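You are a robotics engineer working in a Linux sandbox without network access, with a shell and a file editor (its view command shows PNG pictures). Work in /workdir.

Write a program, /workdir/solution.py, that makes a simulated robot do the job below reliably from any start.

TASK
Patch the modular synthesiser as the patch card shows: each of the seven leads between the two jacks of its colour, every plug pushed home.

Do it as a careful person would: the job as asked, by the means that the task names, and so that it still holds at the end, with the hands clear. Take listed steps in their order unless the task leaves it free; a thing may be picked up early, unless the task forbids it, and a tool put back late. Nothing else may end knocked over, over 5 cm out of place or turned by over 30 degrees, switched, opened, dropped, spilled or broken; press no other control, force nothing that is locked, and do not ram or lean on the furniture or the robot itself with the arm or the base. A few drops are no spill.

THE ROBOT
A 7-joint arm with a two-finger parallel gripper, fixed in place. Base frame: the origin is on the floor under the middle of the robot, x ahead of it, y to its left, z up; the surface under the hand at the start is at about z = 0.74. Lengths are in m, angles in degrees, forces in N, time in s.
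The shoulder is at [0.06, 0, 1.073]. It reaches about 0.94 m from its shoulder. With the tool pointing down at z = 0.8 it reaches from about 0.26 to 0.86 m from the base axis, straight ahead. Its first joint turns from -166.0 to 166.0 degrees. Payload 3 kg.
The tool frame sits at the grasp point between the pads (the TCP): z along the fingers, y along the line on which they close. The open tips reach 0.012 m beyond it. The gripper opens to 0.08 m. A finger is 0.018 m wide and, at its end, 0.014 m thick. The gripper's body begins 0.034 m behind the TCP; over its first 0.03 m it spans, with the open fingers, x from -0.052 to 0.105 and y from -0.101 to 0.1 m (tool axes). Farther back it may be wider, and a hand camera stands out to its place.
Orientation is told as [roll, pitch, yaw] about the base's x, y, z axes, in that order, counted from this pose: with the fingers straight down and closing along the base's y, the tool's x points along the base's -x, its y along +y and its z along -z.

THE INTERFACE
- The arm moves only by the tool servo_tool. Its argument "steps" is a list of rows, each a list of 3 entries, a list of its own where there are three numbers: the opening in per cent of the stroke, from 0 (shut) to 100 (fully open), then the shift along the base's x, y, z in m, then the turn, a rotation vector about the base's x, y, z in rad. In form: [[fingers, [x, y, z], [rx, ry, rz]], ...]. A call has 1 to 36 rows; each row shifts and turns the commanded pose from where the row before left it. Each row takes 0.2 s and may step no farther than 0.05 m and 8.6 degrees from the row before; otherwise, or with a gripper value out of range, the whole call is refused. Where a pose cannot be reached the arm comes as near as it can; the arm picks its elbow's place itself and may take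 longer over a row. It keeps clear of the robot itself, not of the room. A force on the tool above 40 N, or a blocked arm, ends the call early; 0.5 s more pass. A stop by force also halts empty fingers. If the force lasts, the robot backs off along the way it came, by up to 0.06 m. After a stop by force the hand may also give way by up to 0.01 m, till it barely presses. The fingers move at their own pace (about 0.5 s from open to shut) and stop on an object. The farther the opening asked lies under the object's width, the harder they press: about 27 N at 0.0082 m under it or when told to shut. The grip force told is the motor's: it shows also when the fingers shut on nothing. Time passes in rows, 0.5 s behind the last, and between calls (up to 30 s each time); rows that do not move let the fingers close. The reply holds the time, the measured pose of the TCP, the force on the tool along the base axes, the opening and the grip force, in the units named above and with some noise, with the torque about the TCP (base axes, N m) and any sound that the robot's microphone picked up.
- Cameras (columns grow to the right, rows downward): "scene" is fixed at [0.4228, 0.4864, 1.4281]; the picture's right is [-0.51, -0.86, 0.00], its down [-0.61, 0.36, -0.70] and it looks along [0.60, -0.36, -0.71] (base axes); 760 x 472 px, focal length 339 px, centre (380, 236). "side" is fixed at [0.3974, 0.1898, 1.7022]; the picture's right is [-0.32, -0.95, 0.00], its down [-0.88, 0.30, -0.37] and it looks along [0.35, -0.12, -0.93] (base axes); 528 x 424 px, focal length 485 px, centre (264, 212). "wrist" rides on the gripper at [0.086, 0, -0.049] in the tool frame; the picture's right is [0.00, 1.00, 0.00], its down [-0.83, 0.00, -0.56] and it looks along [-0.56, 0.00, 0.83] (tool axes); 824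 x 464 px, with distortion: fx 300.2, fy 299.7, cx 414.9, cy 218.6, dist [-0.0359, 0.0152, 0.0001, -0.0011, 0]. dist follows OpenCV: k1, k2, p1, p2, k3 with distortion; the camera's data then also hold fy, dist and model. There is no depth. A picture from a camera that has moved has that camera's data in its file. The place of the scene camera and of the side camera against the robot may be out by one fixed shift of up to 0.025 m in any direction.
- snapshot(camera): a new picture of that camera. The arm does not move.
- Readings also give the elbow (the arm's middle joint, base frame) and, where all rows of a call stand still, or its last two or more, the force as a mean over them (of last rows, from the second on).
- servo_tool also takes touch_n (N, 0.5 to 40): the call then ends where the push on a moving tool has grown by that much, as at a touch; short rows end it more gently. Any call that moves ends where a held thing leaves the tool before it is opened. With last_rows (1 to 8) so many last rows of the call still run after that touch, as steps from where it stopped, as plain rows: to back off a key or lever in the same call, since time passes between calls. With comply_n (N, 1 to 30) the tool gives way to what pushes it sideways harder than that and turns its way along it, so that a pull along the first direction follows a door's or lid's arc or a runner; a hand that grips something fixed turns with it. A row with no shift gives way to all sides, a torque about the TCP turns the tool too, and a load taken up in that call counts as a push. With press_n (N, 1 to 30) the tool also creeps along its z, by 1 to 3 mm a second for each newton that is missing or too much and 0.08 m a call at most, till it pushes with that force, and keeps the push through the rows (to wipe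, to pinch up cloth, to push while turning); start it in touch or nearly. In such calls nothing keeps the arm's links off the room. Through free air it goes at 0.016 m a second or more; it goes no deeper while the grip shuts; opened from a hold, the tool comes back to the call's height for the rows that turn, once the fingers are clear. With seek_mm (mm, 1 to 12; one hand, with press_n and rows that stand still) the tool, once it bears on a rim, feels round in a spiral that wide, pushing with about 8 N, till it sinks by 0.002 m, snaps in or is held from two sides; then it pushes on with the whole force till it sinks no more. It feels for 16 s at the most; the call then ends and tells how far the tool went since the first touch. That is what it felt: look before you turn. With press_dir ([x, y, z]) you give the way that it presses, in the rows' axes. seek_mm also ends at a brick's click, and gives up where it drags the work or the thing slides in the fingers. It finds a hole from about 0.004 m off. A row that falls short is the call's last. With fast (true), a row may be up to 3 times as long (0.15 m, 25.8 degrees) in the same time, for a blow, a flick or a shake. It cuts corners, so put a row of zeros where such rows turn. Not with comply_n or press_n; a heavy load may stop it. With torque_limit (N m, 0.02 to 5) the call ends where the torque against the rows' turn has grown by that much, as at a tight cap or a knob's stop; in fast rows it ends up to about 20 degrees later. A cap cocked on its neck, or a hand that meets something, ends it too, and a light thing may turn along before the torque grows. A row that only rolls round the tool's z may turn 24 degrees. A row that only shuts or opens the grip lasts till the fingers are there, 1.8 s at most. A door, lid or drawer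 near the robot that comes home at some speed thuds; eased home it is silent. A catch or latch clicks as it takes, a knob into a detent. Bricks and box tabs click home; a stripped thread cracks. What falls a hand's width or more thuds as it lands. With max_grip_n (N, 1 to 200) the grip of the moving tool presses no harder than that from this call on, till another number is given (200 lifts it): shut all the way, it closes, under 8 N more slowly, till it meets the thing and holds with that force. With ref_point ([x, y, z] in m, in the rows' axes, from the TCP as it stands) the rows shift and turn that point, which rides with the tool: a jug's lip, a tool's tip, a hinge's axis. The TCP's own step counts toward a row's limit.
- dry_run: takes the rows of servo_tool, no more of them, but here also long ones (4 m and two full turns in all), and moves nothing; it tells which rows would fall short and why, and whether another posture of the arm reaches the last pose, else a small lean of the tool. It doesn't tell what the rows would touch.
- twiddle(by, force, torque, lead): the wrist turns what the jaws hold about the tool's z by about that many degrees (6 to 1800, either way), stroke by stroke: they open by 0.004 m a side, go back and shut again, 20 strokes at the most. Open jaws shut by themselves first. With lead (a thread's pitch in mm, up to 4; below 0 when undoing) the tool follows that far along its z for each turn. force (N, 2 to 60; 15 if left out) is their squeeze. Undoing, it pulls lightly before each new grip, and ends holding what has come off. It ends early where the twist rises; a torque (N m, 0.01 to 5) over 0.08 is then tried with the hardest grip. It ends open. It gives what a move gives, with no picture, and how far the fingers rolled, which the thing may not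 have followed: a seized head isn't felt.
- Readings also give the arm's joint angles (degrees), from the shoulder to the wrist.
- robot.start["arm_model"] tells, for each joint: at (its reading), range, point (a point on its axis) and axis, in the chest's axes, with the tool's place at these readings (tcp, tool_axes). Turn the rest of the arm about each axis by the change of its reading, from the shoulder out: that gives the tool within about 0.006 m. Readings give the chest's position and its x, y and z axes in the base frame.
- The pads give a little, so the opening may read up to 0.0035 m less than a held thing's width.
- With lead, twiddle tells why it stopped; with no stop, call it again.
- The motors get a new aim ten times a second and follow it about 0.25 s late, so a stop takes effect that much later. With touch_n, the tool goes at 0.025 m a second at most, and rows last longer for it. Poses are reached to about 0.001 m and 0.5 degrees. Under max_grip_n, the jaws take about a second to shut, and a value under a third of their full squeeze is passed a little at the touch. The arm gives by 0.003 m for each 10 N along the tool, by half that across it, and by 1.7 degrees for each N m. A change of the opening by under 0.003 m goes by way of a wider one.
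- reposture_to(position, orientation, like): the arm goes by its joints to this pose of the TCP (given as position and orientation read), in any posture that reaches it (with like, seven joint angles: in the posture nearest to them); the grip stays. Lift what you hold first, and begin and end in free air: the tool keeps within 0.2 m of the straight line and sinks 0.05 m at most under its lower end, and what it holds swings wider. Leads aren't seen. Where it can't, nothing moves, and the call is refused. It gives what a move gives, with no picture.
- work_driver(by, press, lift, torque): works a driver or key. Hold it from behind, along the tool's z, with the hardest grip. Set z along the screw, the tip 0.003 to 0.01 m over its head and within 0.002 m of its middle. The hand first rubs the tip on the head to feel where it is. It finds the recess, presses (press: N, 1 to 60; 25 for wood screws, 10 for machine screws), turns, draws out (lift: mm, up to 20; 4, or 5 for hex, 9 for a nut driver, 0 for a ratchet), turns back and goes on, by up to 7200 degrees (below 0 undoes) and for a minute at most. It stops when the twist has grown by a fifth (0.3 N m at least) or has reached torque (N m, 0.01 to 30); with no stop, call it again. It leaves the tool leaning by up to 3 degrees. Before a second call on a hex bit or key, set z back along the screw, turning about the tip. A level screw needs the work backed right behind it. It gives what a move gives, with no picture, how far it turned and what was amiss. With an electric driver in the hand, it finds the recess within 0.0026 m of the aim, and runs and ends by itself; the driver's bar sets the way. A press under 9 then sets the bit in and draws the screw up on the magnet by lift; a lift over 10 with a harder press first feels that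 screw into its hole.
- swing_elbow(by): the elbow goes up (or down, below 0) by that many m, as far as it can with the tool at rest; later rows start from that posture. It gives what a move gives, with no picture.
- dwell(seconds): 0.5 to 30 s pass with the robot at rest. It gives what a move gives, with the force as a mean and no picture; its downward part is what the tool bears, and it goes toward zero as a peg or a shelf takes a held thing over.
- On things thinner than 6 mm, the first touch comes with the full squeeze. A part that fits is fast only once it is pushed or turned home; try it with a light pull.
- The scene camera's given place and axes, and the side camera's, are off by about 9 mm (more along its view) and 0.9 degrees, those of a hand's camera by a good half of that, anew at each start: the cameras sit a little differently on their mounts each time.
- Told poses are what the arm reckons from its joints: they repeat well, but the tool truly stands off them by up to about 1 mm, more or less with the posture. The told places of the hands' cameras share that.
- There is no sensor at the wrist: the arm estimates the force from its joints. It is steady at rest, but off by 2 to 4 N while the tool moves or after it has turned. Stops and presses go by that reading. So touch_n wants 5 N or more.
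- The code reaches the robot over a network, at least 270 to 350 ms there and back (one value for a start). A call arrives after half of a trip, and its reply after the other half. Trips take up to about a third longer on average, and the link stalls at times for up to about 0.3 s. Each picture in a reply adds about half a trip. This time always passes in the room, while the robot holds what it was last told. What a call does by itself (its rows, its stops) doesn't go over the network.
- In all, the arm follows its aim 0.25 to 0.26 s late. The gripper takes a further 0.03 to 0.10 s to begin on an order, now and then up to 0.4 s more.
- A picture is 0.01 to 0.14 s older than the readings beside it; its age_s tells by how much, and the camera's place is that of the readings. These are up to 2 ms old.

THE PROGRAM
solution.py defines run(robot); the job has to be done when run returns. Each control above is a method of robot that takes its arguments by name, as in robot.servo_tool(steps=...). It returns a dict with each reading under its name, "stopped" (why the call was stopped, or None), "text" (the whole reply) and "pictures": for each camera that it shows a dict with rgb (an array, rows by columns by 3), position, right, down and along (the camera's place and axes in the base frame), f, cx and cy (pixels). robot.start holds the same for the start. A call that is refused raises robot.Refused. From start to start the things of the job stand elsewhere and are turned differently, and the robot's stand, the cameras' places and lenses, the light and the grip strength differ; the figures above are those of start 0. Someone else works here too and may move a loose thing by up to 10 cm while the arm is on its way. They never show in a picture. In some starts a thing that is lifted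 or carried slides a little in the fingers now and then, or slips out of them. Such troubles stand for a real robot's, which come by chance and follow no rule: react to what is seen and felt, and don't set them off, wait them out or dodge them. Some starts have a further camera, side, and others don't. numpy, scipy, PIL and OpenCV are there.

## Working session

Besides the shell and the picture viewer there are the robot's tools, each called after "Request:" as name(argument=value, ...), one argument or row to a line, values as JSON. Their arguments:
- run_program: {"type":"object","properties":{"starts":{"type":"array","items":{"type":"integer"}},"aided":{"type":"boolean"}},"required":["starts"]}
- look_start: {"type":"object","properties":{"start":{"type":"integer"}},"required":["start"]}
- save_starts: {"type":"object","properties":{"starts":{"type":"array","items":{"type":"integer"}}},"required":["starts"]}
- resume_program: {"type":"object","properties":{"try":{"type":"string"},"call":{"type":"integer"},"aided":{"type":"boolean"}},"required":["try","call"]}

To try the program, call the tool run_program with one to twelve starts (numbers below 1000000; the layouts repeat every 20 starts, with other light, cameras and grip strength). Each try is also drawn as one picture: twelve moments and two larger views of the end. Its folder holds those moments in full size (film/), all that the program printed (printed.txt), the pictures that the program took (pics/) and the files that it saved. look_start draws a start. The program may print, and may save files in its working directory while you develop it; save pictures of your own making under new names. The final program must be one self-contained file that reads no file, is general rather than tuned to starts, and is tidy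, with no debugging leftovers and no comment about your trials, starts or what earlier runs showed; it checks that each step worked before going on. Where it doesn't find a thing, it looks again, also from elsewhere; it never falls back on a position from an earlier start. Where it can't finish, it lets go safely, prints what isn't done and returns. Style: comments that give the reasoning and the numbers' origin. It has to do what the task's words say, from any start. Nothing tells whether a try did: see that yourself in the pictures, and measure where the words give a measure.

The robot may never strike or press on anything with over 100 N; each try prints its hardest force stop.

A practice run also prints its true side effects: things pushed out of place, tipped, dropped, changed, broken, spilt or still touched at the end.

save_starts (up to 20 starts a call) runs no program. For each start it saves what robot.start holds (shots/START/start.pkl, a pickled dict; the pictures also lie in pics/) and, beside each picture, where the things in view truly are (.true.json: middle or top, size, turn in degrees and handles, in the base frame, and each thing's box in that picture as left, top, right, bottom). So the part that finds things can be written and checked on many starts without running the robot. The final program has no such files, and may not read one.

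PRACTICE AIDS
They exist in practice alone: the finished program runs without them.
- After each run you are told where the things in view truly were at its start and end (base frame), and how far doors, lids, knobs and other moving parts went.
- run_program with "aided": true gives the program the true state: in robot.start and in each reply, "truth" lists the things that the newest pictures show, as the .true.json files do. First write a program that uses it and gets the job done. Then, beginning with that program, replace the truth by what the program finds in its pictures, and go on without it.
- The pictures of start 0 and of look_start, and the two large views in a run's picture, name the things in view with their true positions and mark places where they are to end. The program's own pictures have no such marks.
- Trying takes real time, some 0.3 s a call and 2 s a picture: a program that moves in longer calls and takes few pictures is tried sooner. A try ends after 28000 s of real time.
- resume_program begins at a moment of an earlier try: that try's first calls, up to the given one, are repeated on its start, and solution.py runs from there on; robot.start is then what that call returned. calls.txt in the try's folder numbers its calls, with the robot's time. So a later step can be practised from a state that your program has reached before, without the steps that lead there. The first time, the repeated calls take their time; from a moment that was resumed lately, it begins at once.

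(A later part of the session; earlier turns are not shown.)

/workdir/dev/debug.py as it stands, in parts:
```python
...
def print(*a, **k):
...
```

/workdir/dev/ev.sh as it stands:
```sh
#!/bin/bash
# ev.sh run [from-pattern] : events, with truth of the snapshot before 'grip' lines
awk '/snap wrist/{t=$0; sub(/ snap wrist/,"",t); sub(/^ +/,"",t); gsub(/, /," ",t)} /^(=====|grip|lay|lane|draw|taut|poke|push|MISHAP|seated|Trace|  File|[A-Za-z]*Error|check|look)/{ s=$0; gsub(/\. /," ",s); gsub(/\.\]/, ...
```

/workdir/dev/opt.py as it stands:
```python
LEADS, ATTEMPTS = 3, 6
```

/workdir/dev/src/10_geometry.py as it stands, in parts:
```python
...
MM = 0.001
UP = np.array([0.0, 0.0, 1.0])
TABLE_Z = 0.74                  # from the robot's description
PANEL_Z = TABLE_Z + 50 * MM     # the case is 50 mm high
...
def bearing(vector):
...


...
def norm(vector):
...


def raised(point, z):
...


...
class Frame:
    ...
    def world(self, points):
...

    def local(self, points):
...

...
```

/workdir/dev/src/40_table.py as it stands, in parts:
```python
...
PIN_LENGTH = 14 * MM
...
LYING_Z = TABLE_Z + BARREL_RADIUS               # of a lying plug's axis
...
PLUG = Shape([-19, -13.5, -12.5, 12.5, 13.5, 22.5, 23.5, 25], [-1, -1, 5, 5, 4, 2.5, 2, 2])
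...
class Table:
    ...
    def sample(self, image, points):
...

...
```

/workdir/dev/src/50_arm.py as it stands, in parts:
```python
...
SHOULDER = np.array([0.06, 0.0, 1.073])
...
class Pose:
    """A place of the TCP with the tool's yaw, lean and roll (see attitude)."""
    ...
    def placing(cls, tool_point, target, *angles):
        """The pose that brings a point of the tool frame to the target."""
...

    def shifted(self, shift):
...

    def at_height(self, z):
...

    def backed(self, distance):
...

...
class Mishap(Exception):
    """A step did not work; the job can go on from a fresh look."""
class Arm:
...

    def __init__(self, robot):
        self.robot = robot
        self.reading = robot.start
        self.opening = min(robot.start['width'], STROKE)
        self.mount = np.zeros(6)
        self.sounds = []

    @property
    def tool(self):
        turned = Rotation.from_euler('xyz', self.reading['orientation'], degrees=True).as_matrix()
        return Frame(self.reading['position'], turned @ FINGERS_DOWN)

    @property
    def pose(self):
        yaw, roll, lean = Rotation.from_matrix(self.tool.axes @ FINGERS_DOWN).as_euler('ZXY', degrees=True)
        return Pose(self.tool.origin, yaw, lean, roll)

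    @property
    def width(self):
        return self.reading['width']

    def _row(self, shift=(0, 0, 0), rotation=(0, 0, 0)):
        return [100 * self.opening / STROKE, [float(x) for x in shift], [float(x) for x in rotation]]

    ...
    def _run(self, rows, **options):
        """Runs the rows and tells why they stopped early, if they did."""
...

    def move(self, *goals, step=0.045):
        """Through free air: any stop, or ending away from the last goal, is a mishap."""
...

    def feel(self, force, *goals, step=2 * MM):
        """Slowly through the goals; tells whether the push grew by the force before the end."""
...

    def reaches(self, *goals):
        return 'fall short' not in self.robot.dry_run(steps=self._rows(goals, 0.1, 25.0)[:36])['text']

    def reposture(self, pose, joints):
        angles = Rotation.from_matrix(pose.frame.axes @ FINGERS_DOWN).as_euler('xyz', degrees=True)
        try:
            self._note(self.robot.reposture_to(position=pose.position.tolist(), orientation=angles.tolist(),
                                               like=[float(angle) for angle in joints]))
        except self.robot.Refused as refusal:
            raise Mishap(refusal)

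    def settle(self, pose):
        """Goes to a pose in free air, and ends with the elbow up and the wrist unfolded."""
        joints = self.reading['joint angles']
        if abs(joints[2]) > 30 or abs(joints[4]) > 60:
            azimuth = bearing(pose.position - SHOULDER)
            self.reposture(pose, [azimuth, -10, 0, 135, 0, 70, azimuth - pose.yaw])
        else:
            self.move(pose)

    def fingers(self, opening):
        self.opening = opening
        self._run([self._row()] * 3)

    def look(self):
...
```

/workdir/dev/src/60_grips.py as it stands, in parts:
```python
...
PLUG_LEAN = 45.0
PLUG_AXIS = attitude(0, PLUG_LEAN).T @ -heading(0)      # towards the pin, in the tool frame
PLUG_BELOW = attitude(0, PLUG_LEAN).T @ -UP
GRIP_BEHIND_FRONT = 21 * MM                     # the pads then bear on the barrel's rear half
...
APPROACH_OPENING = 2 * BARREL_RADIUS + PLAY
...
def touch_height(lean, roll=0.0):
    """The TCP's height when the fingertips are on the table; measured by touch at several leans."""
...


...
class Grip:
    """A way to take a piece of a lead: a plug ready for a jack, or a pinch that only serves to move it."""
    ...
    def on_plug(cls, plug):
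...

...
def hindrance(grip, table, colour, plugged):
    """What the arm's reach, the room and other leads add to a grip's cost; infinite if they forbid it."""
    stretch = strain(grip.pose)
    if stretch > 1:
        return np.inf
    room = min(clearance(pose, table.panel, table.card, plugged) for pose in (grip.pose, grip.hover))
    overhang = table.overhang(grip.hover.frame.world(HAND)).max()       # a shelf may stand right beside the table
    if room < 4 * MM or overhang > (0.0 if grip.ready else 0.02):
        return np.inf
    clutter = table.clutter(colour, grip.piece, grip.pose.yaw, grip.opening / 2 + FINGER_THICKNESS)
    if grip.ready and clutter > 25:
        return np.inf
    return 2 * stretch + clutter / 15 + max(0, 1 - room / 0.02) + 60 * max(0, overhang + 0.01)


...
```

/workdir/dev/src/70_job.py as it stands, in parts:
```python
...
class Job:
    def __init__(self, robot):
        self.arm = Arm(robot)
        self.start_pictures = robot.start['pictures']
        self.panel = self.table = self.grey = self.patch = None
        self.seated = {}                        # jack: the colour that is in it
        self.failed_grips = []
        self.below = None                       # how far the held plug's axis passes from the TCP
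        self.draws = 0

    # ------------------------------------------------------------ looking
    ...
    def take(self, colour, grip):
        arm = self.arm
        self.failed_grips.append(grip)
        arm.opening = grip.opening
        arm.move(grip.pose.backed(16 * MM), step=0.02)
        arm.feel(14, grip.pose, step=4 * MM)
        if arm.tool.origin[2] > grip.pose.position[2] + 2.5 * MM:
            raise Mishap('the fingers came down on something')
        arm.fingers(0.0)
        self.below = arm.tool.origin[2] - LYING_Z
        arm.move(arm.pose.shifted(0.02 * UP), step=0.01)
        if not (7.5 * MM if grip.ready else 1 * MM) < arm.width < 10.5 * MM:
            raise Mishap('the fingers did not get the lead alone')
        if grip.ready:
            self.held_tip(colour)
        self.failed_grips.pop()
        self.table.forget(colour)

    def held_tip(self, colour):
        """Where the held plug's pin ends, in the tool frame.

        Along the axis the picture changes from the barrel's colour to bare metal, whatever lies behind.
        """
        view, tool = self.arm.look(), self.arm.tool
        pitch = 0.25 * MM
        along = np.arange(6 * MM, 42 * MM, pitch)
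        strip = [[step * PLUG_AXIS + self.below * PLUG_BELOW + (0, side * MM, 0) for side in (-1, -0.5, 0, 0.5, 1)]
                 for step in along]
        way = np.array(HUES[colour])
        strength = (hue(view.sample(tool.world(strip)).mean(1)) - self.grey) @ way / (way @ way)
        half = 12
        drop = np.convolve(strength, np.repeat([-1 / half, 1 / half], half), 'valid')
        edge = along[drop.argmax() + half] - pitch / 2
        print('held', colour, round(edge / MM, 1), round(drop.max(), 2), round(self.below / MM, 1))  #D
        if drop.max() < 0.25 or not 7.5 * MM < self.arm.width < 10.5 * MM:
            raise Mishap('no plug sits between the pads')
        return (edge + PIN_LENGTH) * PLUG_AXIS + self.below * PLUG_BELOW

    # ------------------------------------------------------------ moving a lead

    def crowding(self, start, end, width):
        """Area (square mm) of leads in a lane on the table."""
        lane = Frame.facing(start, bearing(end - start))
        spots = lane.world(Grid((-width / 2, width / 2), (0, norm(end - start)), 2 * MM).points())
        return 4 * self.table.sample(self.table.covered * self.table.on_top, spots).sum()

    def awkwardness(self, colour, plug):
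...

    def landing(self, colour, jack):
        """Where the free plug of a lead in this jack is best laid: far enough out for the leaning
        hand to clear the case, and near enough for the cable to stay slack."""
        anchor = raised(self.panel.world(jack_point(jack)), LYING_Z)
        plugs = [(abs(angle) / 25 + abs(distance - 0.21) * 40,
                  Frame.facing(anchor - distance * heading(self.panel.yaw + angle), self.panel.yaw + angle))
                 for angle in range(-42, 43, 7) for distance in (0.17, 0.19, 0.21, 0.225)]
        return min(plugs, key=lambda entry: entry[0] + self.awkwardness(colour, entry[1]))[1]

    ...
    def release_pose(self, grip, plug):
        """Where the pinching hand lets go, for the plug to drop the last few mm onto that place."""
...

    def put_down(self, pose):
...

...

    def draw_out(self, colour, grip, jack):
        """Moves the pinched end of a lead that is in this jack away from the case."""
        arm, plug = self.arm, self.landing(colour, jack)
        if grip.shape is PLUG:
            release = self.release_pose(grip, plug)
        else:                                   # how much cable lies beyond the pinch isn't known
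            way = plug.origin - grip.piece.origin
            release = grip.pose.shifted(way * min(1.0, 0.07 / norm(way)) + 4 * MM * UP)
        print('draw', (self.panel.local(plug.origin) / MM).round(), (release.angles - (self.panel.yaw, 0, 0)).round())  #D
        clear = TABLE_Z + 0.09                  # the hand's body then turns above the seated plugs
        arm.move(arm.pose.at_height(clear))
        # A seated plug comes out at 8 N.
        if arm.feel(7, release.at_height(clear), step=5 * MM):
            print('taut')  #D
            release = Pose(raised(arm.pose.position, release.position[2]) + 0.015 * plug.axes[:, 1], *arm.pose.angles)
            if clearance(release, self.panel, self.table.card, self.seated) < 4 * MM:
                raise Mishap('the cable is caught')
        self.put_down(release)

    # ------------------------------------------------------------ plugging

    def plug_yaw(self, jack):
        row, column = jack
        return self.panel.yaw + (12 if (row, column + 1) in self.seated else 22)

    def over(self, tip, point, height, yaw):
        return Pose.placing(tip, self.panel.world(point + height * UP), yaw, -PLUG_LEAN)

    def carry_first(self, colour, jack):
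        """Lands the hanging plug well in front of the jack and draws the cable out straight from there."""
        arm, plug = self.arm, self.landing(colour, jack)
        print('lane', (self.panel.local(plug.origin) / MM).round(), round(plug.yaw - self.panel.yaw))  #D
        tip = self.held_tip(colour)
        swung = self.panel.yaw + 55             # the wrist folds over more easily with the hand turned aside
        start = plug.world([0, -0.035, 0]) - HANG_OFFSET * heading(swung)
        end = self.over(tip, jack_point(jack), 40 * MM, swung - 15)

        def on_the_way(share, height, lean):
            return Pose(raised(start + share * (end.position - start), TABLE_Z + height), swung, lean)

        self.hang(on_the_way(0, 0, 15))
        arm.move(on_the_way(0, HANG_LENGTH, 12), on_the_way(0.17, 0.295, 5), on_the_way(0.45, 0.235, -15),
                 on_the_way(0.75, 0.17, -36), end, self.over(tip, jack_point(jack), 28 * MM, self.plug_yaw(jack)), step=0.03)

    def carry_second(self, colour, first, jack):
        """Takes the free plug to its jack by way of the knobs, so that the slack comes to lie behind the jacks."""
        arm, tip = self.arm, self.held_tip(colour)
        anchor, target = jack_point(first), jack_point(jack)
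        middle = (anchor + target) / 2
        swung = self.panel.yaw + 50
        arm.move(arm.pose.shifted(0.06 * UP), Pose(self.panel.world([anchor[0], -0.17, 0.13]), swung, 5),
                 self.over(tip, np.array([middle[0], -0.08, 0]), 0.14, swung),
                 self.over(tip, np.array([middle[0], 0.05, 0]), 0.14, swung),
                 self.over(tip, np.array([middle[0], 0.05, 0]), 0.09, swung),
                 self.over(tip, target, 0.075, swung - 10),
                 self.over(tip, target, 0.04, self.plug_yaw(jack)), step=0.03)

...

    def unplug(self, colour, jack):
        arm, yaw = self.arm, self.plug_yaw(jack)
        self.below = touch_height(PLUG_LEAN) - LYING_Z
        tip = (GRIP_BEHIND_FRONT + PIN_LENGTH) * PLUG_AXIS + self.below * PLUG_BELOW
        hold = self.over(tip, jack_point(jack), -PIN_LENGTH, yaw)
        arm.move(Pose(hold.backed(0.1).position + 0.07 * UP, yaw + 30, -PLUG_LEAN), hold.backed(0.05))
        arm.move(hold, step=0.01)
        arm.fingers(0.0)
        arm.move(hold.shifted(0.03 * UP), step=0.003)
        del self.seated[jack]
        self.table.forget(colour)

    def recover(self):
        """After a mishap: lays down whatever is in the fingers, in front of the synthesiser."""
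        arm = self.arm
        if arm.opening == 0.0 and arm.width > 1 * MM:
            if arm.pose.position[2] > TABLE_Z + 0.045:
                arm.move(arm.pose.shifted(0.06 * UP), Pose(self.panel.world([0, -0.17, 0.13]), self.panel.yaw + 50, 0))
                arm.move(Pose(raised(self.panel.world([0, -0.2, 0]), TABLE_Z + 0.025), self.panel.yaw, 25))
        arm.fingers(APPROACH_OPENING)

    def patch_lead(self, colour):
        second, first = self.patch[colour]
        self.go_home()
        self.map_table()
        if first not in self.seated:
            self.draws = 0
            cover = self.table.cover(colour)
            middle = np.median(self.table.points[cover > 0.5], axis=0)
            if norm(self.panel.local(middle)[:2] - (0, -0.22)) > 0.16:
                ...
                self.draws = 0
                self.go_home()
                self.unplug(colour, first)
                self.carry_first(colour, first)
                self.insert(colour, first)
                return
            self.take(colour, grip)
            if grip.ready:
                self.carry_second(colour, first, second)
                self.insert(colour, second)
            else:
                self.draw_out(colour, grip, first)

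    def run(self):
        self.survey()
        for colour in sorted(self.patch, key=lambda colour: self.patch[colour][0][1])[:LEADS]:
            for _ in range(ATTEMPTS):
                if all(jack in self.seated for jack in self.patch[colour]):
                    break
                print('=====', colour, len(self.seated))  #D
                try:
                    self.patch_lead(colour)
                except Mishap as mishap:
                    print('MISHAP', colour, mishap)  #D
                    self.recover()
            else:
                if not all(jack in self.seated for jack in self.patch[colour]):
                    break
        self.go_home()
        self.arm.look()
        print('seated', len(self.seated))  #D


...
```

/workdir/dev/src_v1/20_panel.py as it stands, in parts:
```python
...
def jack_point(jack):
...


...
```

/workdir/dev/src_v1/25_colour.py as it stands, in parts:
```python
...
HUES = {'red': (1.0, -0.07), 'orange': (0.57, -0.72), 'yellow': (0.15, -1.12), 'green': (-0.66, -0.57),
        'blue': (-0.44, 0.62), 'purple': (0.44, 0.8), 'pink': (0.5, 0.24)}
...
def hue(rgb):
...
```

View /workdir/pics/a.png

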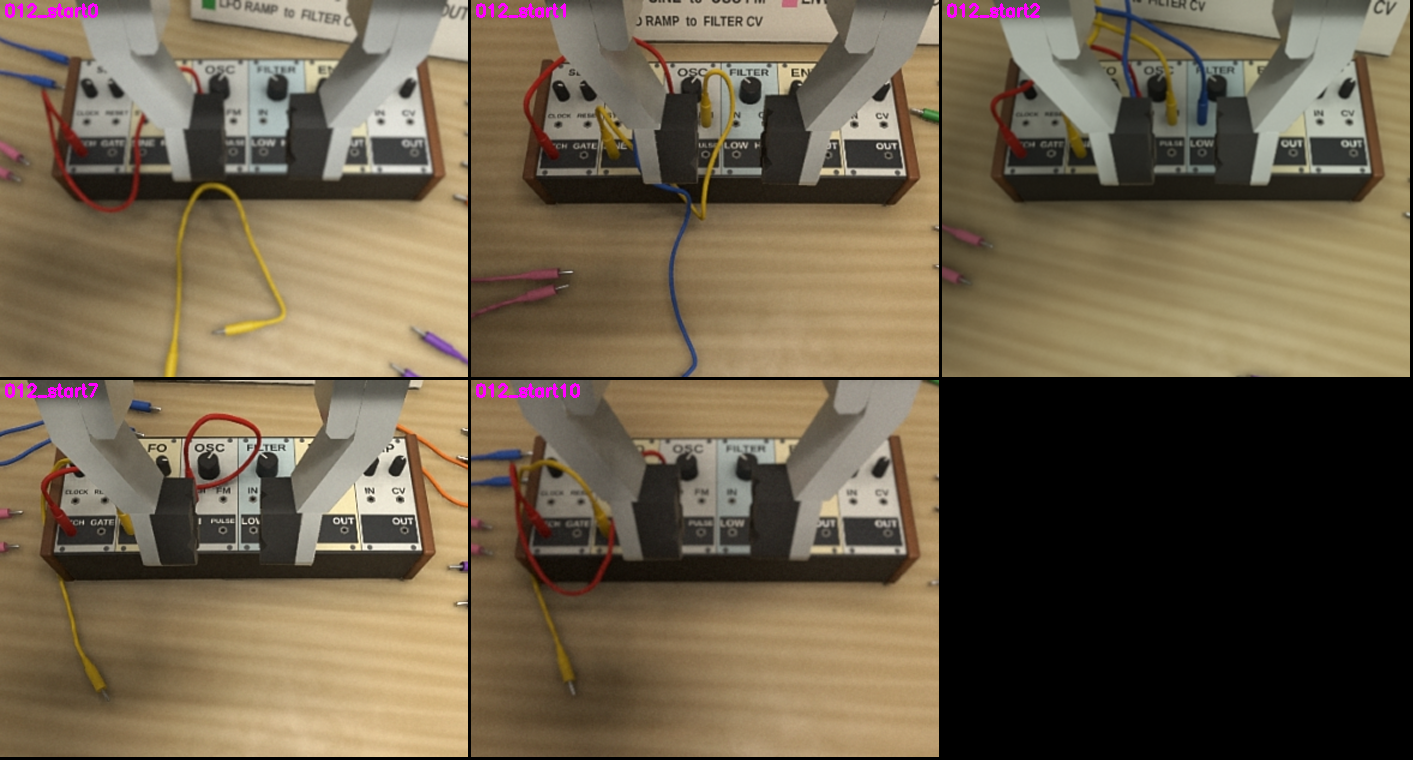

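```bash
cd /workdir; python3 - <<'E'
p='dev/src/70_job.py'; s=open(p).read()
def between(s,a,b,new):
    i=s.index(a); j=s.index(b,i); return s[:i]+new+s[j:]
s=between(s,'    def draw_out(','    # ------------------------------------------------------------ plugging','''    def draw_out(self, colour, grip, jack):
        """Moves the pinched end of a lead that is in this jack away from the case.

        The cable has mostly looped round its neighbours and would pull the plug back,
        so the way leads over the jack, high enough to lift the cable clear of them.
        """
        arm, plug = self.arm, self.landing(colour, jack, 0)
        anchor = self.panel.world(jack_point(jack))
        if grip.shape is PLUG:
            release, length = self.release_pose(grip, plug), 1.0
        else:                                   # how much cable lies beyond the pinch isn't known
            way = plug.origin - grip.piece.origin
            release, length = grip.pose.shifted(way * min(1.0, 0.06 / norm(way)) + 4 * MM * UP), 0.6
        print('draw', (self.panel.local(plug.origin) / MM).round(), (release.angles - (self.panel.yaw, 0, 0)).round())  #D

        def above(share, height):
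            place = anchor + share * (release.position - anchor)
            return Pose(raised(place, PANEL_Z + height * length), release.yaw, max(release.lean, 0) * share)

        # From 0.09 m up, the hand's body turns above the seated plugs.
        arm.move(arm.pose.at_height(TABLE_Z + 0.09), above(0.5, 0.2), step=0.03)
        if arm.feel(7, above(0.35, 0.295), step=5 * MM):        # a seated plug comes out at 8 N
            print('taut', arm.pose.position[2] - PANEL_Z)  #D
        share = (arm.pose.position[2] - PANEL_Z) / length / 0.295
        arm.move(above(0.75, 0.23 * share), above(1.0, 0.12), step=0.02)
        self.put_down(release)

''')
s=s.replace('''    def landing(self, colour, jack):''','''    def landing(self, colour, jack, slant):''')
s=s.replace("plugs = [(abs(angle) / 25 + abs(distance - 0.21) * 40,","plugs = [(abs(angle - slant) / 25 + abs(distance - 0.22) * 40,")
s=s.replace("for distance in (0.17, 0.19, 0.21, 0.225)]","for distance in (0.18, 0.2, 0.22, 0.235)]")
s=s.replace("arm, plug = self.arm, self.landing(colour, jack)\n        print('lane'","arm, plug = self.arm, self.landing(colour, jack, -21)\n        print('lane'")
s=s.replace("        tip = self.held_tip(colour)\n        swung = self.panel.yaw + 55","        swung = self.panel.yaw + 55")
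s=between(s,'    def over(','    def carry_first','''    def over(self, point, height, yaw, offset=0.0, tilt=0.0):
        """The pose that has the held pin's tip over a point of the panel, supposing that it is
        offset ahead of its place in the hand and tilted that way."""
        tip = (self.edge + PIN_LENGTH) * PLUG_AXIS + (self.below + offset) * PLUG_BELOW
        return Pose.placing(tip, self.panel.world(point + height * UP), yaw, tilt - PLUG_LEAN)

''')
s=s.replace("self.over(tip, ","self.over(")
s=between(s,'    def carry_second(','    def unplug(','''    def carry_second(self, first, jack):
        """Takes the free plug to its jack from behind, so that the slack comes to lie beyond the knobs."""
        arm = self.arm
        anchor, target = jack_point(first), jack_point(jack)
        u = (anchor[0] + target[0]) / 2
        swung = self.panel.yaw + 50
        arm.move(arm.pose.shifted(0.06 * UP), Pose(self.panel.world([anchor[0], -0.17, 0.15]), swung, 5),
                 self.over(np.array([u, -0.07, 0]), 0.17, swung),
                 self.over(np.array([u, 0.075, 0]), 0.145, swung),
                 self.over(np.array([u, 0.085, 0]), 0.085, swung),
                 self.over(target, 0.07, swung - 10),
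                 self.over(target, 0.04, self.plug_yaw(jack)), step=0.03)

    def insert(self, colour, jack):
        """Feels for the jack with the pin, and pushes the plug home.

        The camera can't tell how the plug is tilted between the pads.  Mostly the cable held its tail
        off the table, which puts the pin ahead; a knock or a slip may have turned it either way.
        """
        arm, yaw, point = self.arm, self.plug_yaw(jack), jack_point(jack)
        self.measure_held(colour)
        if not arm.reaches(self.over(point, -20 * MM, yaw)):
            arm.move(self.over(point, 0.11, yaw))
            azimuth = bearing(arm.pose.position - SHOULDER)
            arm.reposture(arm.pose, [azimuth + 35, 28, -35, 125, 145, 15, -135])
        arm.sounds.clear()
        for offset, tilt in ((0, 0), (2.7, 9), (-3, -4), (5.5, 12), (-6, -6), (8.5, 12), (-9, -6)):
            def at(height):
                return self.over(point, height, yaw, offset * MM, tilt)

            arm.move(at(10 * MM), step=0.015)
            arm.move(at(4 * MM), step=0.003)
            unloaded = arm.load
            arm.feel(11, at(-7.5 * MM))
            depth = at(0.0).position[2] - arm.tool.origin[2]
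            print('poke', offset, tilt, round(depth / MM, 1), round(arm.load - unloaded))  #D
            # Beside the jack's nut the pin gets 3 mm deep at the most.
            if depth > 3.5 * MM and self.push_home(jack, depth, unloaded):
                break
            arm.move(arm.pose.shifted((at(8 * MM).position[2] - arm.tool.origin[2]) * UP), step=0.005)
        else:
            raise Mishap('the plug did not go into its jack')
        self.seated[jack] = colour
        arm.fingers(14 * MM)
        arm.move(arm.pose.backed(0.03), arm.pose.backed(0.05).shifted(0.04 * UP), step=0.015)
        arm.opening = APPROACH_OPENING

    def push_home(self, jack, depth, unloaded):
        """Pushes a plug whose pin is this deep in the jack, and tells whether it snapped in.

        It takes 9 N, but jams when 4 degrees askew; then the hand leans about the jack's mouth.
        """
        arm, mouth = self.arm, self.panel.world(jack_point(jack))
        entered = arm.pose
        pivot = arm.tool.local(mouth)
        for tilt in (0, 6, -5, 11):
            if 'snap' in arm.sounds:
                break
            lean = np.clip(entered.lean + tilt, -PLUG_LEAN - 7, -PLUG_LEAN + 17)
            pose = Pose.placing(pivot, mouth, entered.yaw, lean)
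            arm.ease(unloaded)
            if tilt:
                arm.feel(15, pose)
            home = pose.shifted((depth - PIN_LENGTH - 3 * MM) * UP)
            lowest = PANEL_Z + 14 * MM          # the fingertips are then on the panel
            arm.feel(16, home.at_height(max(home.position[2], lowest)))
            print('push', tilt, arm.sounds, round((PIN_LENGTH - depth - pose.position[2] + arm.tool.origin[2]) / MM, 1), round(arm.load - unloaded))  #D
        arm.ease(unloaded)
        return 'snap' in arm.sounds

''')
s=s.replace('''        self.below = touch_height(PLUG_LEAN) - LYING_Z
        tip = (GRIP_BEHIND_FRONT + PIN_LENGTH) * PLUG_AXIS + self.below * PLUG_BELOW
''','''        self.below, self.edge = touch_height(PLUG_LEAN) - LYING_Z, GRIP_BEHIND_FRONT
''')
s=s.replace("self.carry_second(colour, first, second)","self.carry_second(first, second)")
s=s.replace('''        self.below = None                       # how far the held plug's axis passes from the TCP
''','''        self.below = None                       # how far the held plug's axis passes from the TCP
        self.edge = None                        # how far along that axis its barrel ends
''')
s=between(s,'    def held_tip(','    # ------------------------------------------------------------ moving a lead','''    def measure_held(self, colour):
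        """Finds where the held plug's barrel ends, and tells whether it was seen.

        Along the axis the picture changes from the barrel's colour to bare metal, whatever lies behind.
        """
        if not 7.5 * MM < self.arm.width < 10.5 * MM:
            raise Mishap('no barrel sits between the pads')
        view, tool = self.arm.look(), self.arm.tool
        pitch = 0.25 * MM
        along = np.arange(6 * MM, 42 * MM, pitch)
        strip = [[step * PLUG_AXIS + self.below * PLUG_BELOW + (0, side * MM, 0) for side in (-1, -0.5, 0, 0.5, 1)]
                 for step in along]
        hues = hue(view.sample(tool.world(strip)).mean(1)) - self.grey
        way = np.array(HUES[colour])
        half = 12
        drop = np.convolve(hues @ way / (way @ way), np.repeat([-1 / half, 1 / half], half), 'valid')
        end = drop.argmax() + half
        # A cable that crosses the view may fake that change, but not with grey metal after it.
        seen = drop.max() > 0.4 and norm(hues[end + 6:end + 24].mean(0)) < 0.45
        print('held', colour, round((along[end] - pitch / 2) / MM, 1), round(drop.max(), 2), round(norm(hues[end + 6:end + 24].mean(0)), 2), seen)  #D
        if seen:
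            self.edge = along[end] - pitch / 2
            if self.edge < 15.5 * MM:           # the fingertips would reach the panel before the barrel
                raise Mishap('the plug has slid between the pads')
        return seen

''')
s=s.replace('''        if grip.ready:
            self.held_tip(colour)
        self.failed_grips.pop()''','''        if grip.ready and not self.measure_held(colour):
            raise Mishap('no plug shows between the pads')
        self.failed_grips.pop()''')
s=between(s,'    def recover(','    def patch_lead(','''    def recover(self, colour):
        """After a mishap: lays down whatever is in the fingers, in front of the synthesiser."""
        arm, jack = self.arm, self.patch[colour][1]
        if arm.opening == 0.0 and arm.width > 1 * MM and arm.pose.position[2] > TABLE_Z + 0.045:
            plug = self.landing(colour, jack, 0)
            release = Grip.on_plug(plug).pose.shifted(4 * MM * UP)
            height = max(arm.pose.position[2] + 0.04, PANEL_Z + 0.15)
            arm.move(arm.pose.at_height(arm.pose.position[2] + 0.04),
                     Pose(raised(plug.world([0, 0.07, 0]), height), self.panel.yaw + 50, 5),
                     release.shifted(0.08 * UP), step=0.03)
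            self.put_down(release)
        arm.fingers(APPROACH_OPENING)

''')
s=s.replace("self.recover()","self.recover(colour)")
open(p,'w').write(s)

p='dev/src/50_arm.py'; s=open(p).read()
s=s.replace('''    def _row(self''','''    @property
    def load(self):
        """The upward force on the tool; its zero drifts as the arm turns, so only changes count."""
        return self.reading['contact_force'][2]

    def _row(self''',1)
s=s.replace('''    def reaches(self''','''    def ease(self, unloaded):
        """Takes the push off: under load the arm's aim lies deeper than the tool, by 0.4 mm a newton."""
        if self.load > unloaded + 4:
            self._run([self._row((self.load - unloaded) * 0.4 * MM * UP)])

    def reaches(self''')
i=s.index('    def settle('); j=s.index('    def fingers(')
s=s[:i]+'''    def settle(self, pose):
        """Goes to a pose in free air, and if it can, ends with the elbow up and the wrist unfolded."""
        azimuth = bearing(pose.position - SHOULDER)
        for _ in range(2):                      # the way by the joints may be open only from the pose itself
            joints = self.reading['joint angles']
            if (abs(joints[2]) > 30 or abs(joints[4]) > 60) and self.reposture(
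                    pose, [azimuth, -10, 0, 135, 0, 70, azimuth - pose.yaw]):
                return
            if norm(self.tool.origin - pose.position) > 5 * MM:
                self.move(pose)

'''+s[j:]
s=s.replace('''        except self.robot.Refused as refusal:
            raise Mishap(refusal)
''','''        except self.robot.Refused:
            return False
        return True
''')
open(p,'w').write(s)
p='dev/src/60_grips.py'; s=open(p).read()
s=s.replace("    return 2 * stretch + clutter / 15","    turned = abs(grip.pose.yaw - table.panel.yaw)\n    return 2 * stretch + turned / 200 + clutter / 15")
open(p,'w').write(s)
E
sed -i 's/if len(k.get/if len(k.get/' dev/debug.py; echo "LEADS, ATTEMPTS = 7, 8" > dev/opt.py; dev/build.sh dev/opt.py; grep -n "held_tip\|tip" dev/src/70_job.py
```

```text
147:            if self.edge < 15.5 * MM:           # the fingertips would reach the panel before the barrel
247:        """The pose that has the held pin's tip over a point of the panel, supposing that it is
249:        tip = (self.edge + PIN_LENGTH) * PLUG_AXIS + (self.below + offset) * PLUG_BELOW
250:        return Pose.placing(tip, self.panel.world(point + height * UP), yaw, tilt - PLUG_LEAN)
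331:            lowest = PANEL_Z + 14 * MM          # the fingertips are then on the panel
```

Request:
run_program(
  starts=[0,1,2,7,10,16],
  aided=true,
)

```text
start 0: the program ran to its end; ended at 1536 s after 848 calls; force stops 0; side effects: none; picture: runs/013_start0/film.png
truly, at the start (base frame, m): red modular lead middle [0.846, 0.308, 0.743]; red patch plug middle [0.843, 0.2, 0.745], turned 166.0 degrees; red patch plug middle [0.884, 0.207, 0.745], turned 171.0 degrees; blue modular lead middle [0.76, 0.362, 0.743]; blue patch plug middle [0.731, 0.257, 0.745], turned 5.0 degrees; blue patch plug middle [0.772, 0.254, 0.745], turned 155.0 degrees; pink modular lead middle [0.652, 0.361, 0.743]; pink patch plug middle [0.61, 0.261, 0.745], turned -1.0 degrees; pink patch plug middle [0.651, 0.253, 0.745], turned 148.0 degrees; yellow modular lead middle [0.504, 0.237, 0.743]; yellow patch plug middle [0.448, 0.144, 0.745], turned -10.0 degrees; yellow patch plug middle [0.487, 0.129, 0.745], turned 45.0 degrees; green modular lead middle [0.798, -0.346, 0.743]; green patch plug middle [0.772, -0.241, 0.745], turned 170.0 degrees; green patch plug middle [0.814, -0.239, 0.745], turned 28.0 degrees; orange modular lead middle [0.695, -0.343, 0.743]
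truly, at the end (base frame, m): red modular lead middle [0.671, 0.102, 0.83]; red patch plug middle [0.626, 0.154, 0.801], turned 157.0 degrees; red patch plug middle [0.684, 0.052, 0.801], turned 33.0 degrees; blue modular lead middle [0.714, 0.062, 0.852]; blue patch plug middle [0.696, -0.002, 0.801], turned -150.0 degrees; blue patch plug middle [0.651, 0.045, 0.801], turned -166.0 degrees; pink modular lead middle [0.652, 0.361, 0.743]; pink patch plug middle [0.61, 0.261, 0.745], turned -1.0 degrees; pink patch plug middle [0.65, 0.253, 0.745], turned 32.0 degrees; yellow modular lead middle [0.619, 0.072, 0.826]; yellow patch plug middle [0.638, 0.099, 0.801], turned -141.0 degrees; yellow patch plug middle [0.69, 0.025, 0.802], turned -106.0 degrees; green modular lead middle [0.57, 0.074, 0.832]; green patch plug middle [0.478, 0.08, 0.748], turned 136.0 degrees; green patch plug middle [0.645, 0.072, 0.802], turned 20.0 degrees; orange modular lead middle [0.693, -0.343, 0.743]
MISHAP red no steady grip
MISHAP red the plug did not go into its jack
MISHAP red the fingers did not get the lead alone
MISHAP green the plug did not go into its jack
MISHAP green the plug did not go into its jack
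MISHAP green the plug did not go into its jack
seated 7
END wall 1701 calls 848

start 1: the program ran to its end; ended at 1713 s after 904 calls; force stops 0; side effects: none; picture: runs/013_start1/film.png
truly, at the start (base frame, m): red modular lead middle [0.862, 0.247, 0.743]; red patch plug middle [0.841, 0.141, 0.745], turned 157.0 degrees; red patch plug middle [0.883, 0.14, 0.745], turned 161.0 degrees; blue modular lead middle [0.694, 0.293, 0.743]; blue patch plug middle [0.708, 0.186, 0.745], turned 29.0 degrees; blue patch plug middle [0.748, 0.199, 0.745], turned 178.0 degrees; pink modular lead middle [0.558, 0.207, 0.743]; pink patch plug middle [0.547, 0.102, 0.745], turned 14.0 degrees; pink patch plug middle [0.583, 0.1, 0.745], turned 173.0 degrees; yellow modular lead middle [0.487, 0.216, 0.743]; yellow patch plug middle [0.445, 0.115, 0.745], turned 10.0 degrees; yellow patch plug middle [0.484, 0.108, 0.745], turned 29.0 degrees; green modular lead middle [0.728, -0.425, 0.744]; green patch plug middle [0.754, -0.309, 0.745], turned 80.0 degrees; green patch plug middle [0.793, -0.35, 0.745], turned -16.0 degrees; orange modular lead middle [0.701, -0.459, 0.743]
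truly, at the end (base frame, m): red modular lead middle [0.681, 0.039, 0.823]; red patch plug middle [0.683, 0.083, 0.801], turned -143.0 degrees; red patch plug middle [0.713, -0.03, 0.801], turned -124.0 degrees; blue modular lead middle [0.743, -0.076, 0.834]; blue patch plug middle [0.711, -0.086, 0.801], turned -147.0 degrees; pink modular lead middle [0.56, 0.233, 0.743]; pink patch plug middle [0.56, 0.133, 0.745], turned 20.0 degrees; pink patch plug middle [0.595, 0.125, 0.745], turned 175.0 degrees; yellow modular lead middle [0.751, 0.005, 0.83]; yellow patch plug middle [0.682, 0.027, 0.801], turned -157.0 degrees; yellow patch plug middle [0.712, -0.058, 0.802], turned -152.0 degrees; green modular lead middle [0.745, -0.042, 0.853]; green patch plug middle [0.68, -0.001, 0.801], turned -2.0 degrees; green patch plug middle [0.71, -0.114, 0.801], turned 7.0 degrees; orange modular lead middle [0.685, 0.113, 0.782]; orange patch plug middle [0.548, 0.115, 0.747], turned 105.0 degrees
MISHAP yellow no steady grip
MISHAP blue the plug did not go into its jack
MISHAP blue the plug has slid between the pads
MISHAP blue the plug did not go into its jack
MISHAP blue the plug has slid between the pads
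MISHAP blue the plug did not go into its jack
MISHAP orange the fingers came down on something
seated 9
END wall 1704 calls 904

start 2: the program ran to its end; ended at 1001 s after 520 calls; force stops 0; side effects: none; picture: runs/013_start2/film.png
truly, at the start (base frame, m): red modular lead middle [0.76, 0.265, 0.743]; red patch plug middle [0.734, 0.16, 0.745], turned 154.0 degrees; red patch plug middle [0.776, 0.157, 0.745], turned 158.0 degrees; blue modular lead middle [0.647, 0.258, 0.743]; blue patch plug middle [0.652, 0.15, 0.745], turned 24.0 degrees; blue patch plug middle [0.693, 0.16, 0.745], turned 174.0 degrees; pink modular lead middle [0.513, 0.215, 0.743]; pink patch plug middle [0.473, 0.115, 0.745], turned -1.0 degrees; pink patch plug middle [0.514, 0.107, 0.745], turned 149.0 degrees; yellow modular lead middle [0.374, 0.202, 0.743]; yellow patch plug middle [0.383, 0.094, 0.745], turned 26.0 degrees; yellow patch plug middle [0.424, 0.105, 0.745], turned 80.0 degrees; green modular lead middle [0.731, -0.474, 0.743]; green patch plug middle [0.702, -0.37, 0.745], turned 171.0 degrees; green patch plug middle [0.744, -0.367, 0.745], turned 29.0 degrees; orange modular lead middle [0.634, -0.453, 0.743]
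truly, at the end (base frame, m): red modular lead middle [0.601, 0.025, 0.818]; red patch plug middle [0.591, 0.057, 0.801], turned -137.0 degrees; red patch plug middle [0.646, -0.047, 0.801], turned -28.0 degrees; blue modular lead middle [0.682, -0.044, 0.846]; blue patch plug middle [0.656, -0.102, 0.801], turned 165.0 degrees; blue patch plug middle [0.612, -0.053, 0.801], turned -168.0 degrees; pink modular lead middle [0.513, 0.215, 0.743]; pink patch plug middle [0.473, 0.115, 0.745], turned -1.0 degrees; pink patch plug middle [0.514, 0.107, 0.745], turned 164.0 degrees; yellow modular lead middle [0.674, -0.011, 0.834]; yellow patch plug middle [0.651, -0.074, 0.801], turned 163.0 degrees; yellow patch plug middle [0.602, 0.001, 0.801], turned 169.0 degrees; green modular lead middle [0.678, -0.053, 0.854]; green patch plug middle [0.607, -0.026, 0.801], turned 13.0 degrees; green patch plug middle [0.662, -0.129, 0.801], turned -9.0 degrees; orange modular lead middle [0.576, 0.086, 0.781]
seated 9
END wall 940 calls 520

start 7: the program ran to its end; ended at 343 s after 183 calls; force stops 2, the hardest at 40 N; side effects: none; picture: runs/013_start7/film.png
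truly, at the start (base frame, m): red modular lead middle [0.811, 0.373, 0.743]; red patch plug middle [0.825, 0.266, 0.745], turned 39.0 degrees; red patch plug middle [0.865, 0.279, 0.745], turned 173.0 degrees; blue modular lead middle [0.802, 0.257, 0.743]; blue patch plug middle [0.786, 0.164, 0.745], turned -15.0 degrees; blue patch plug middle [0.825, 0.148, 0.745], turned 151.0 degrees; pink modular lead middle [0.631, 0.386, 0.743]; pink patch plug middle [0.624, 0.277, 0.745], turned 18.0 degrees; pink patch plug middle [0.666, 0.283, 0.745], turned 167.0 degrees; yellow modular lead middle [0.487, 0.219, 0.743]; yellow patch plug middle [0.506, 0.112, 0.745], turned 32.0 degrees; yellow patch plug middle [0.545, 0.128, 0.745], turned 86.0 degrees; green modular lead middle [0.767, -0.354, 0.743]; green patch plug middle [0.769, -0.246, 0.745], turned 162.0 degrees; green patch plug middle [0.81, -0.255, 0.745], turned 11.0 degrees; orange modular lead middle [0.763, -0.2, 0.743]
truly, at the end (base frame, m): red modular lead middle [0.621, 0.2, 0.79]; red patch plug middle [0.617, 0.173, 0.802], turned -145.0 degrees; red patch plug middle [0.477, 0.204, 0.75], turned -92.0 degrees; blue modular lead middle [0.779, 0.253, 0.743]; blue patch plug middle [0.787, 0.162, 0.745], turned -3.0 degrees; blue patch plug middle [0.825, 0.151, 0.745], turned 166.0 degrees; pink modular lead middle [0.631, 0.386, 0.743]; pink patch plug middle [0.624, 0.277, 0.745], turned 18.0 degrees; pink patch plug middle [0.666, 0.283, 0.745], turned 167.0 degrees; yellow modular lead middle [0.496, 0.221, 0.743]; yellow patch plug middle [0.507, 0.111, 0.745], turned 26.0 degrees; yellow patch plug middle [0.546, 0.126, 0.745], turned 146.0 degrees; green modular lead middle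 [0.767, -0.354, 0.743]; green patch plug middle [0.769, -0.246, 0.745], turned 162.0 degrees; green patch plug middle [0.81, -0.255, 0.745], turned 11.0 degrees; orange modular lead middle [0.763, -0.2, 0.743]
MISHAP red the fingers did not get the lead alone
MISHAP red the fingers did not get the lead alone
MISHAP red the fingers did not get the lead alone
MISHAP red no steady grip
seated 1
END wall 266 calls 183

start 10: the program ran to its end; ended at 318 s after 161 calls; force stops 0; side effects: none; picture: runs/013_start10/film.png
truly, at the start (base frame, m): red modular lead middle [0.782, -0.24, 0.743]; red patch plug middle [0.709, -0.324, 0.745], turned 108.0 degrees; red patch plug middle [0.748, -0.337, 0.745], turned 151.0 degrees; blue modular lead middle [0.789, -0.15, 0.744]; blue patch plug middle [0.706, -0.219, 0.745], turned -41.0 degrees; blue patch plug middle [0.733, -0.243, 0.745], turned -41.0 degrees; pink modular lead middle [0.766, -0.095, 0.743]; pink patch plug middle [0.662, -0.142, 0.745], turned 1.0 degrees; pink patch plug middle [0.69, -0.16, 0.745], turned -49.0 degrees; yellow modular lead middle [0.637, -0.022, 0.743]; yellow patch plug middle [0.557, -0.095, 0.745], turned -26.0 degrees; yellow patch plug middle [0.591, -0.12, 0.745], turned 29.0 degrees; green modular lead middle [0.421, -0.718, 0.743]; green patch plug middle [0.508, -0.653, 0.745], turned 103.0 degrees; green patch plug middle [0.526, -0.691, 0.745], turned -40.0 degrees; orange modular lead middle [0.258, -0.619, 0.743]
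truly, at the end (base frame, m): red modular lead middle [0.545, -0.144, 0.793]; red patch plug middle [0.579, -0.203, 0.801], turned -124.0 degrees; red patch plug middle [0.434, -0.051, 0.745], turned 60.0 degrees; blue modular lead middle [0.79, -0.148, 0.744]; blue patch plug middle [0.701, -0.214, 0.745], turned -44.0 degrees; blue patch plug middle [0.734, -0.238, 0.745], turned -43.0 degrees; pink modular lead middle [0.766, -0.095, 0.743]; pink patch plug middle [0.663, -0.142, 0.745], turned -43.0 degrees; pink patch plug middle [0.69, -0.16, 0.745], turned -44.0 degrees; yellow modular lead middle [0.638, -0.024, 0.743]; yellow patch plug middle [0.566, -0.103, 0.745], turned -10.0 degrees; yellow patch plug middle [0.591, -0.121, 0.745], turned 1.0 degrees; green modular lead middle [0.421, -0.718, 0.743]; green patch plug middle [0.508, -0.653, 0.745], turned 103.0 degrees; green patch plug middle [0.526, -0.691, 0.745], turned -40.0 degrees; orange modular lead middle [0.258, -0.619, 0.743]
MISHAP red the fingers did not get the lead alone
MISHAP red the fingers came down on something
MISHAP red the fingers came down on something
MISHAP red the fingers came down on something
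seated 1
END wall 232 calls 159

start 16: the program ran to its end; ended at 1427 s after 726 calls; force stops 3, the hardest at 40 N; side effects: none; picture: runs/013_start16/film.png
truly, at the start (base frame, m): red modular lead middle [0.81, -0.379, 0.743]; red patch plug middle [0.722, -0.444, 0.745], turned 110.0 degrees; red patch plug middle [0.753, -0.472, 0.745], turned 117.0 degrees; blue modular lead middle [0.702, -0.393, 0.743]; blue patch plug middle [0.601, -0.434, 0.745], turned -47.0 degrees; blue patch plug middle [0.624, -0.469, 0.745], turned 105.0 degrees; pink modular lead middle [0.655, -0.217, 0.743]; pink patch plug middle [0.554, -0.256, 0.745], turned -48.0 degrees; pink patch plug middle [0.576, -0.291, 0.745], turned 102.0 degrees; yellow modular lead middle [0.546, -0.08, 0.743]; yellow patch plug middle [0.498, -0.177, 0.745], turned -5.0 degrees; yellow patch plug middle [0.538, -0.188, 0.745], turned 49.0 degrees; green modular lead middle [0.296, -0.733, 0.743]; green patch plug middle [0.371, -0.657, 0.745], turned 92.0 degrees; green patch plug middle [0.398, -0.689, 0.745], turned 47.0 degrees; orange modular lead middle [0.2, -0.745, 0.743]
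truly, at the end (base frame, m): red modular lead middle [0.504, -0.409, 0.824]; red patch plug middle [0.435, -0.417, 0.801], turned 14.0 degrees; red patch plug middle [0.507, -0.325, 0.801], turned -90.0 degrees; blue modular lead middle [0.425, -0.463, 0.824]; blue patch plug middle [0.415, -0.389, 0.801], turned 154.0 degrees; blue patch plug middle [0.388, -0.449, 0.802], turned 120.0 degrees; pink modular lead middle [0.655, -0.217, 0.743]; pink patch plug middle [0.554, -0.256, 0.745], turned -46.0 degrees; pink patch plug middle [0.576, -0.291, 0.745], turned 102.0 degrees; yellow modular lead middle [0.416, -0.363, 0.802]; yellow patch plug middle [0.461, -0.357, 0.804], turned 149.0 degrees; yellow patch plug middle [0.412, -0.433, 0.802], turned -159.0 degrees; green modular lead middle [0.392, -0.382, 0.823]; green patch plug middle [0.365, -0.465, 0.801], turned 32.0 degrees; green patch plug middle [0.438, -0.373, 0.801], turned -35.0 degrees; orange modular lead middle [0.433, -0.33, 0.794]
MISHAP red the plug did not go into its jack
MISHAP red the plug did not go into its jack
MISHAP orange the fingers came down on something
MISHAP orange the fingers did not get the lead alone
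seated 9
END wall 1393 calls 726
```

```bash
cd /workdir; for r in 7 10; do echo "--- $r"; dev/ev.sh 013_start$r | grep -v "^=====" | cut -c1-135; done; echo --- 2;  dev/ev.sh 013_start2 "===== green" | grep -v "^=====" | cut -c1-135
```

```text
--- 7
grip red cable [-360 128 -46] [ 69 -15 0] 10.9 | #25 [-233 170 -46] t90 [-243 211 -46] t90
lay [ 180 -267 -46] 75 0.4
grip red ready [ 311 -295 -45] [72 45 0] 0.4 | #42 [308 -293 -45] t90 [27 -103 -46] t90
lane [-181 -261 -46] -7
poke 0 0 6.4 -1 | #54 [-155 -42 53] t0 [-222 -150 -45] t82
push 0 ['snap'] -0.0 7
grip red cable [-214 -113 -46] [-14 -15 0] 6.4 | #65 [-154 -43 10] t1 [-222 -150 -45] t82
draw [-154 -263 -46] [-18 -15 0]
grip red cable [-202 -153 -46] [2 0 0] 6.0 | #82 [-154 -43 10] t0 [-199 -192 -41] t70
grip red cable [-187 -120 -46] [ 9 -15 0] 7.6 | #85 [-154 -43 10] t0 [-199 -192 -41] t70
grip red cable [-197 -111 -46] [ -5 -15 0] 6.6 | #88 [-154 -43 10] t0 [-199 -192 -41] t70
grip red cable [-183 -110 -46] [-13 -15 0] 7.3 | #91 [-154 -43 10] t0 [-199 -192 -41] t70
MISHAP red the fingers did not get the lead alone | #94 [-154 -43 10] t0 [-199 -192 -41] t70
grip red cable [-200 -150 -46] [2 0 0] 7.3 | #102 [-154 -43 10] t0 [-196 -188 -41] t69
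grip red cable [-184 -116 -46] [ 9 -15 0] 8.0 | #105 [-154 -43 10] t0 [-196 -188 -41] t69
grip red cable [-195 -116 -46] [ -4 -15 0] 7.0 | #108 [-154 -43 10] t0 [-196 -188 -41] t69
grip red cable [-183 -113 -46] [-11 0 0] 7.5 | #111 [-154 -43 10] t0 [-196 -188 -41] t69
grip red ready [-174 -87 -46] [165 45 0] 1.2 | #114 [-154 -43 10] t0 [-196 -188 -41] t69
MISHAP red the fingers did not get the lead alone | #117 [-154 -43 10] t0 [-196 -188 -41] t69
grip red cable [-195 -110 -46] [ -0 -15 0] 7.2 | #125 [-154 -43 10] t0 [-189 -185 -41] t69
grip red cable [-180 -116 -46] [ 12 -15 0] 7.9 | #128 [-154 -43 10] t0 [-189 -185 -41] t69
grip red ready [-192 -102 -46] [179 45 0] 1.6 | #131 [-154 -43 10] t0 [-189 -185 -41] t69
grip red cable [-171 -111 -46] [-14 0 0] 6.8 | #134 [-154 -43 10] t0 [-189 -185 -41] t69
MISHAP red the fingers did not get the lead alone | #137 [-154 -43 10] t0 [-189 -185 -41] t69
lane [-207 -256 -46] -14
poke 0 0 7.5 0 | #153 [-155 -43 53] t1 [-194 -181 -41] t72
push 0 ['snap'] 0.3 5
grip red cable [-198 -114 -46] [ -1 -15 0] 6.8 | #164 [-154 -43 11] t1 [-194 -181 -41] t72
grip red cable [-186 -115 -46] [ 14 -15 0] 8.1 | #167 [-154 -43 11] t1 [-194 -181 -41] t72
grip red cable [-195 -98 -46] [-21 0 0] 8.2 | #170 [-154 -43 11] t1 [-194 -181 -41] t72
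grip red cable [-177 -103 -46] [ -4 -15 0] 7.7 | #173 [-154 -43 11] t1 [-194 -181 -41] t72
grip red cable [-187 -92 -46] [178 30 0] 9.0 | #176 [-154 -43 11] t1 [-194 -181 -41] t72
MISHAP red no steady grip | #179 [-154 -43 11] t1 [-194 -181 -41] t72
seated 1
--- 10
grip red barrel [-160 134 -45] [-63 0 -10] 4.6 | #25 [-161 134 -45] t90 [-179 171 -45] t90
lay [ 120 -201 -46] 90 0.6
grip red ready [ 117 -196 -45] [119 45 0] 2.4 | #42 [116 -195 -45] t90 [-75 -112 -45] t90
lane [-233 -248 -45] -21
poke 0 0 6.9 3 | #54 [-154 -42 54] t1 [-263 -148 -42] t75
push 0 ['snap'] 0.5 13
grip red cable [-255 -67 -45] [-30 0 0] 8.4 | #65 [-154 -43 11] t1 [-263 -148 -42] t75
grip red cable [-226 -57 -45] [176 30 0] 8.9 | #68 [-154 -43 11] t1 [-263 -148 -42] t75
grip red cable [-242 -70 -45] [-19 -15 0] 8.4 | #71 [-154 -43 11] t1 [-263 -148 -42] t75
grip red cable [-230 -69 -45] [174 30 0] 9.0 | #74 [-154 -43 11] t1 [-263 -148 -42] t75
grip red cable [-242 -76 -45] [180 30 0] 9.5 | #77 [-154 -43 11] t1 [-263 -148 -42] t75
MISHAP red the fingers did not get the lead alone | #80 [-154 -43 11] t1 [-263 -148 -42] t75
grip red ready [-88 -88 -45] [198 45 0] 1.8 | #88 [-154 -43 11] t0 [-83 -101 -32] t45
grip red barrel [-83 -97 -45] [ 13 -15 -10] 4.5 | #91 [-154 -43 11] t0 [-83 -101 -32] t45
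lane [-233 -248 -45] -21
poke 0 0 6.9 4 | #104 [-154 -44 54] t1 [-188 -122 -43] t77
push 0 ['snap'] 0.6 13
grip red barrel [-187 -117 -45] [-26 -15 0] 5.9 | #115 [-154 -43 11] t1 [-187 -120 -45] t90
MISHAP red the fingers came down on something | #118 [-154 -43 11] t1 [-187 -120 -45] t90
grip red barrel [-183 -115 -45] [ 8 -15 0] 4.3 | #124 [-154 -43 11] t1 [-184 -118 -45] t90
MISHAP red the fingers came down on something | #127 [-154 -43 11] t1 [-184 -118 -45] t90
grip red barrel [-184 -115 -45] [8 0 0] 4.2 | #133 [-154 -43 11] t1 [-184 -118 -45] t90
MISHAP red the fingers came down on something | #136 [-154 -43 11] t1 [-184 -118 -45] t90
grip red barrel [-184 -115 -45] [ 8 -15 -10] 4.4 | #142 [-154 -43 11] t1 [-184 -118 -45] t90
draw [-154 -263 -45] [-0 15 0]
seated 1
--- 2
grip green barrel [288 -15 -45] [83 0 0] 3.4 | #272 [286 -16 -45] t90 [291 26 -45] t90
lay [ -60 -234 -46] -75 0.4
grip green ready [ -59 -230 -45] [-78 45 0] 0.4 | #290 [-61 -229 -44] t87 [267 -117 -45] t90
lane [-149 -248 -45] -21
poke 0 0 6.8 0 | #302 [-70 -44 54] t3 [-231 -195 -42] t75
push 0 ['snap'] 0.1 10
grip green barrel [-222 -189 -45] [-34 0 0] 3.2 | #313 [-70 -43 11] t1 [-220 -190 -42] t75
draw [ -70 -263 -45] [-0 15 0]
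grip green ready [ -78 -238 -45] [15 45 0] 0.3 | #330 [-70 -43 11] t1 [-77 -240 -45] t90
poke 0 0 5.7 -4 | #340 [-70 -43 11] t1 [41 -9 66] t1
push 0 ['snap'] 0.3 8
grip orange ready [248 -88 -45] [-106 45 0] 0.5 | #353 
grip orange ready [259 -53 -45] [-107 45 0] 2.2
grip orange barrel [248 -88 -45] [74 0 0] 3.5
lay [ -60 -234 -46] -75 0.4
grip orange ready [ -56 -228 -45] [-80 45 0] 0.4 | #373 
lane [-205 -248 -45] -21
poke 0 0 1.9 -4 | #385 
poke 2.7 9 5.8 4
push 0 ['snap'] -0.3 15
grip orange barrel [-193 -143 -45] [2 0 0] 3.0 | #400 
draw [-126 -263 -45] [-0 30 0]
grip orange barrel [-158 -167 -45] [27 0 0] 3.1 | #417 
draw [-126 -263 -45] [-0 30 0]
grip orange barrel [-154 -168 -45] [26 0 0] 3.1 | #434 
draw [-126 -263 -45] [-0 30 0]
grip orange barrel [-156 -172 -45] [24 0 0] 3.1 | #451 
draw [-126 -263 -45] [-0 30 0]
lane [-205 -248 -45] -21
poke 0 0 6.4 -2 | #476 
push 0 ['snap'] 0.2 6
grip orange barrel [-130 -98 -45] [185 30 0] 6.6 | #489 
grip orange barrel [-122 -109 -45] [ -4 -15 0] 4.5 | #492 
grip orange cable [-237 59 -45] [41 30 0] 10.5 | #495 
lane [-205 -248 -45] -21
poke 0 0 7.2 5 | #508 
push 0 ['snap'] 1.5 9
seated 9
```

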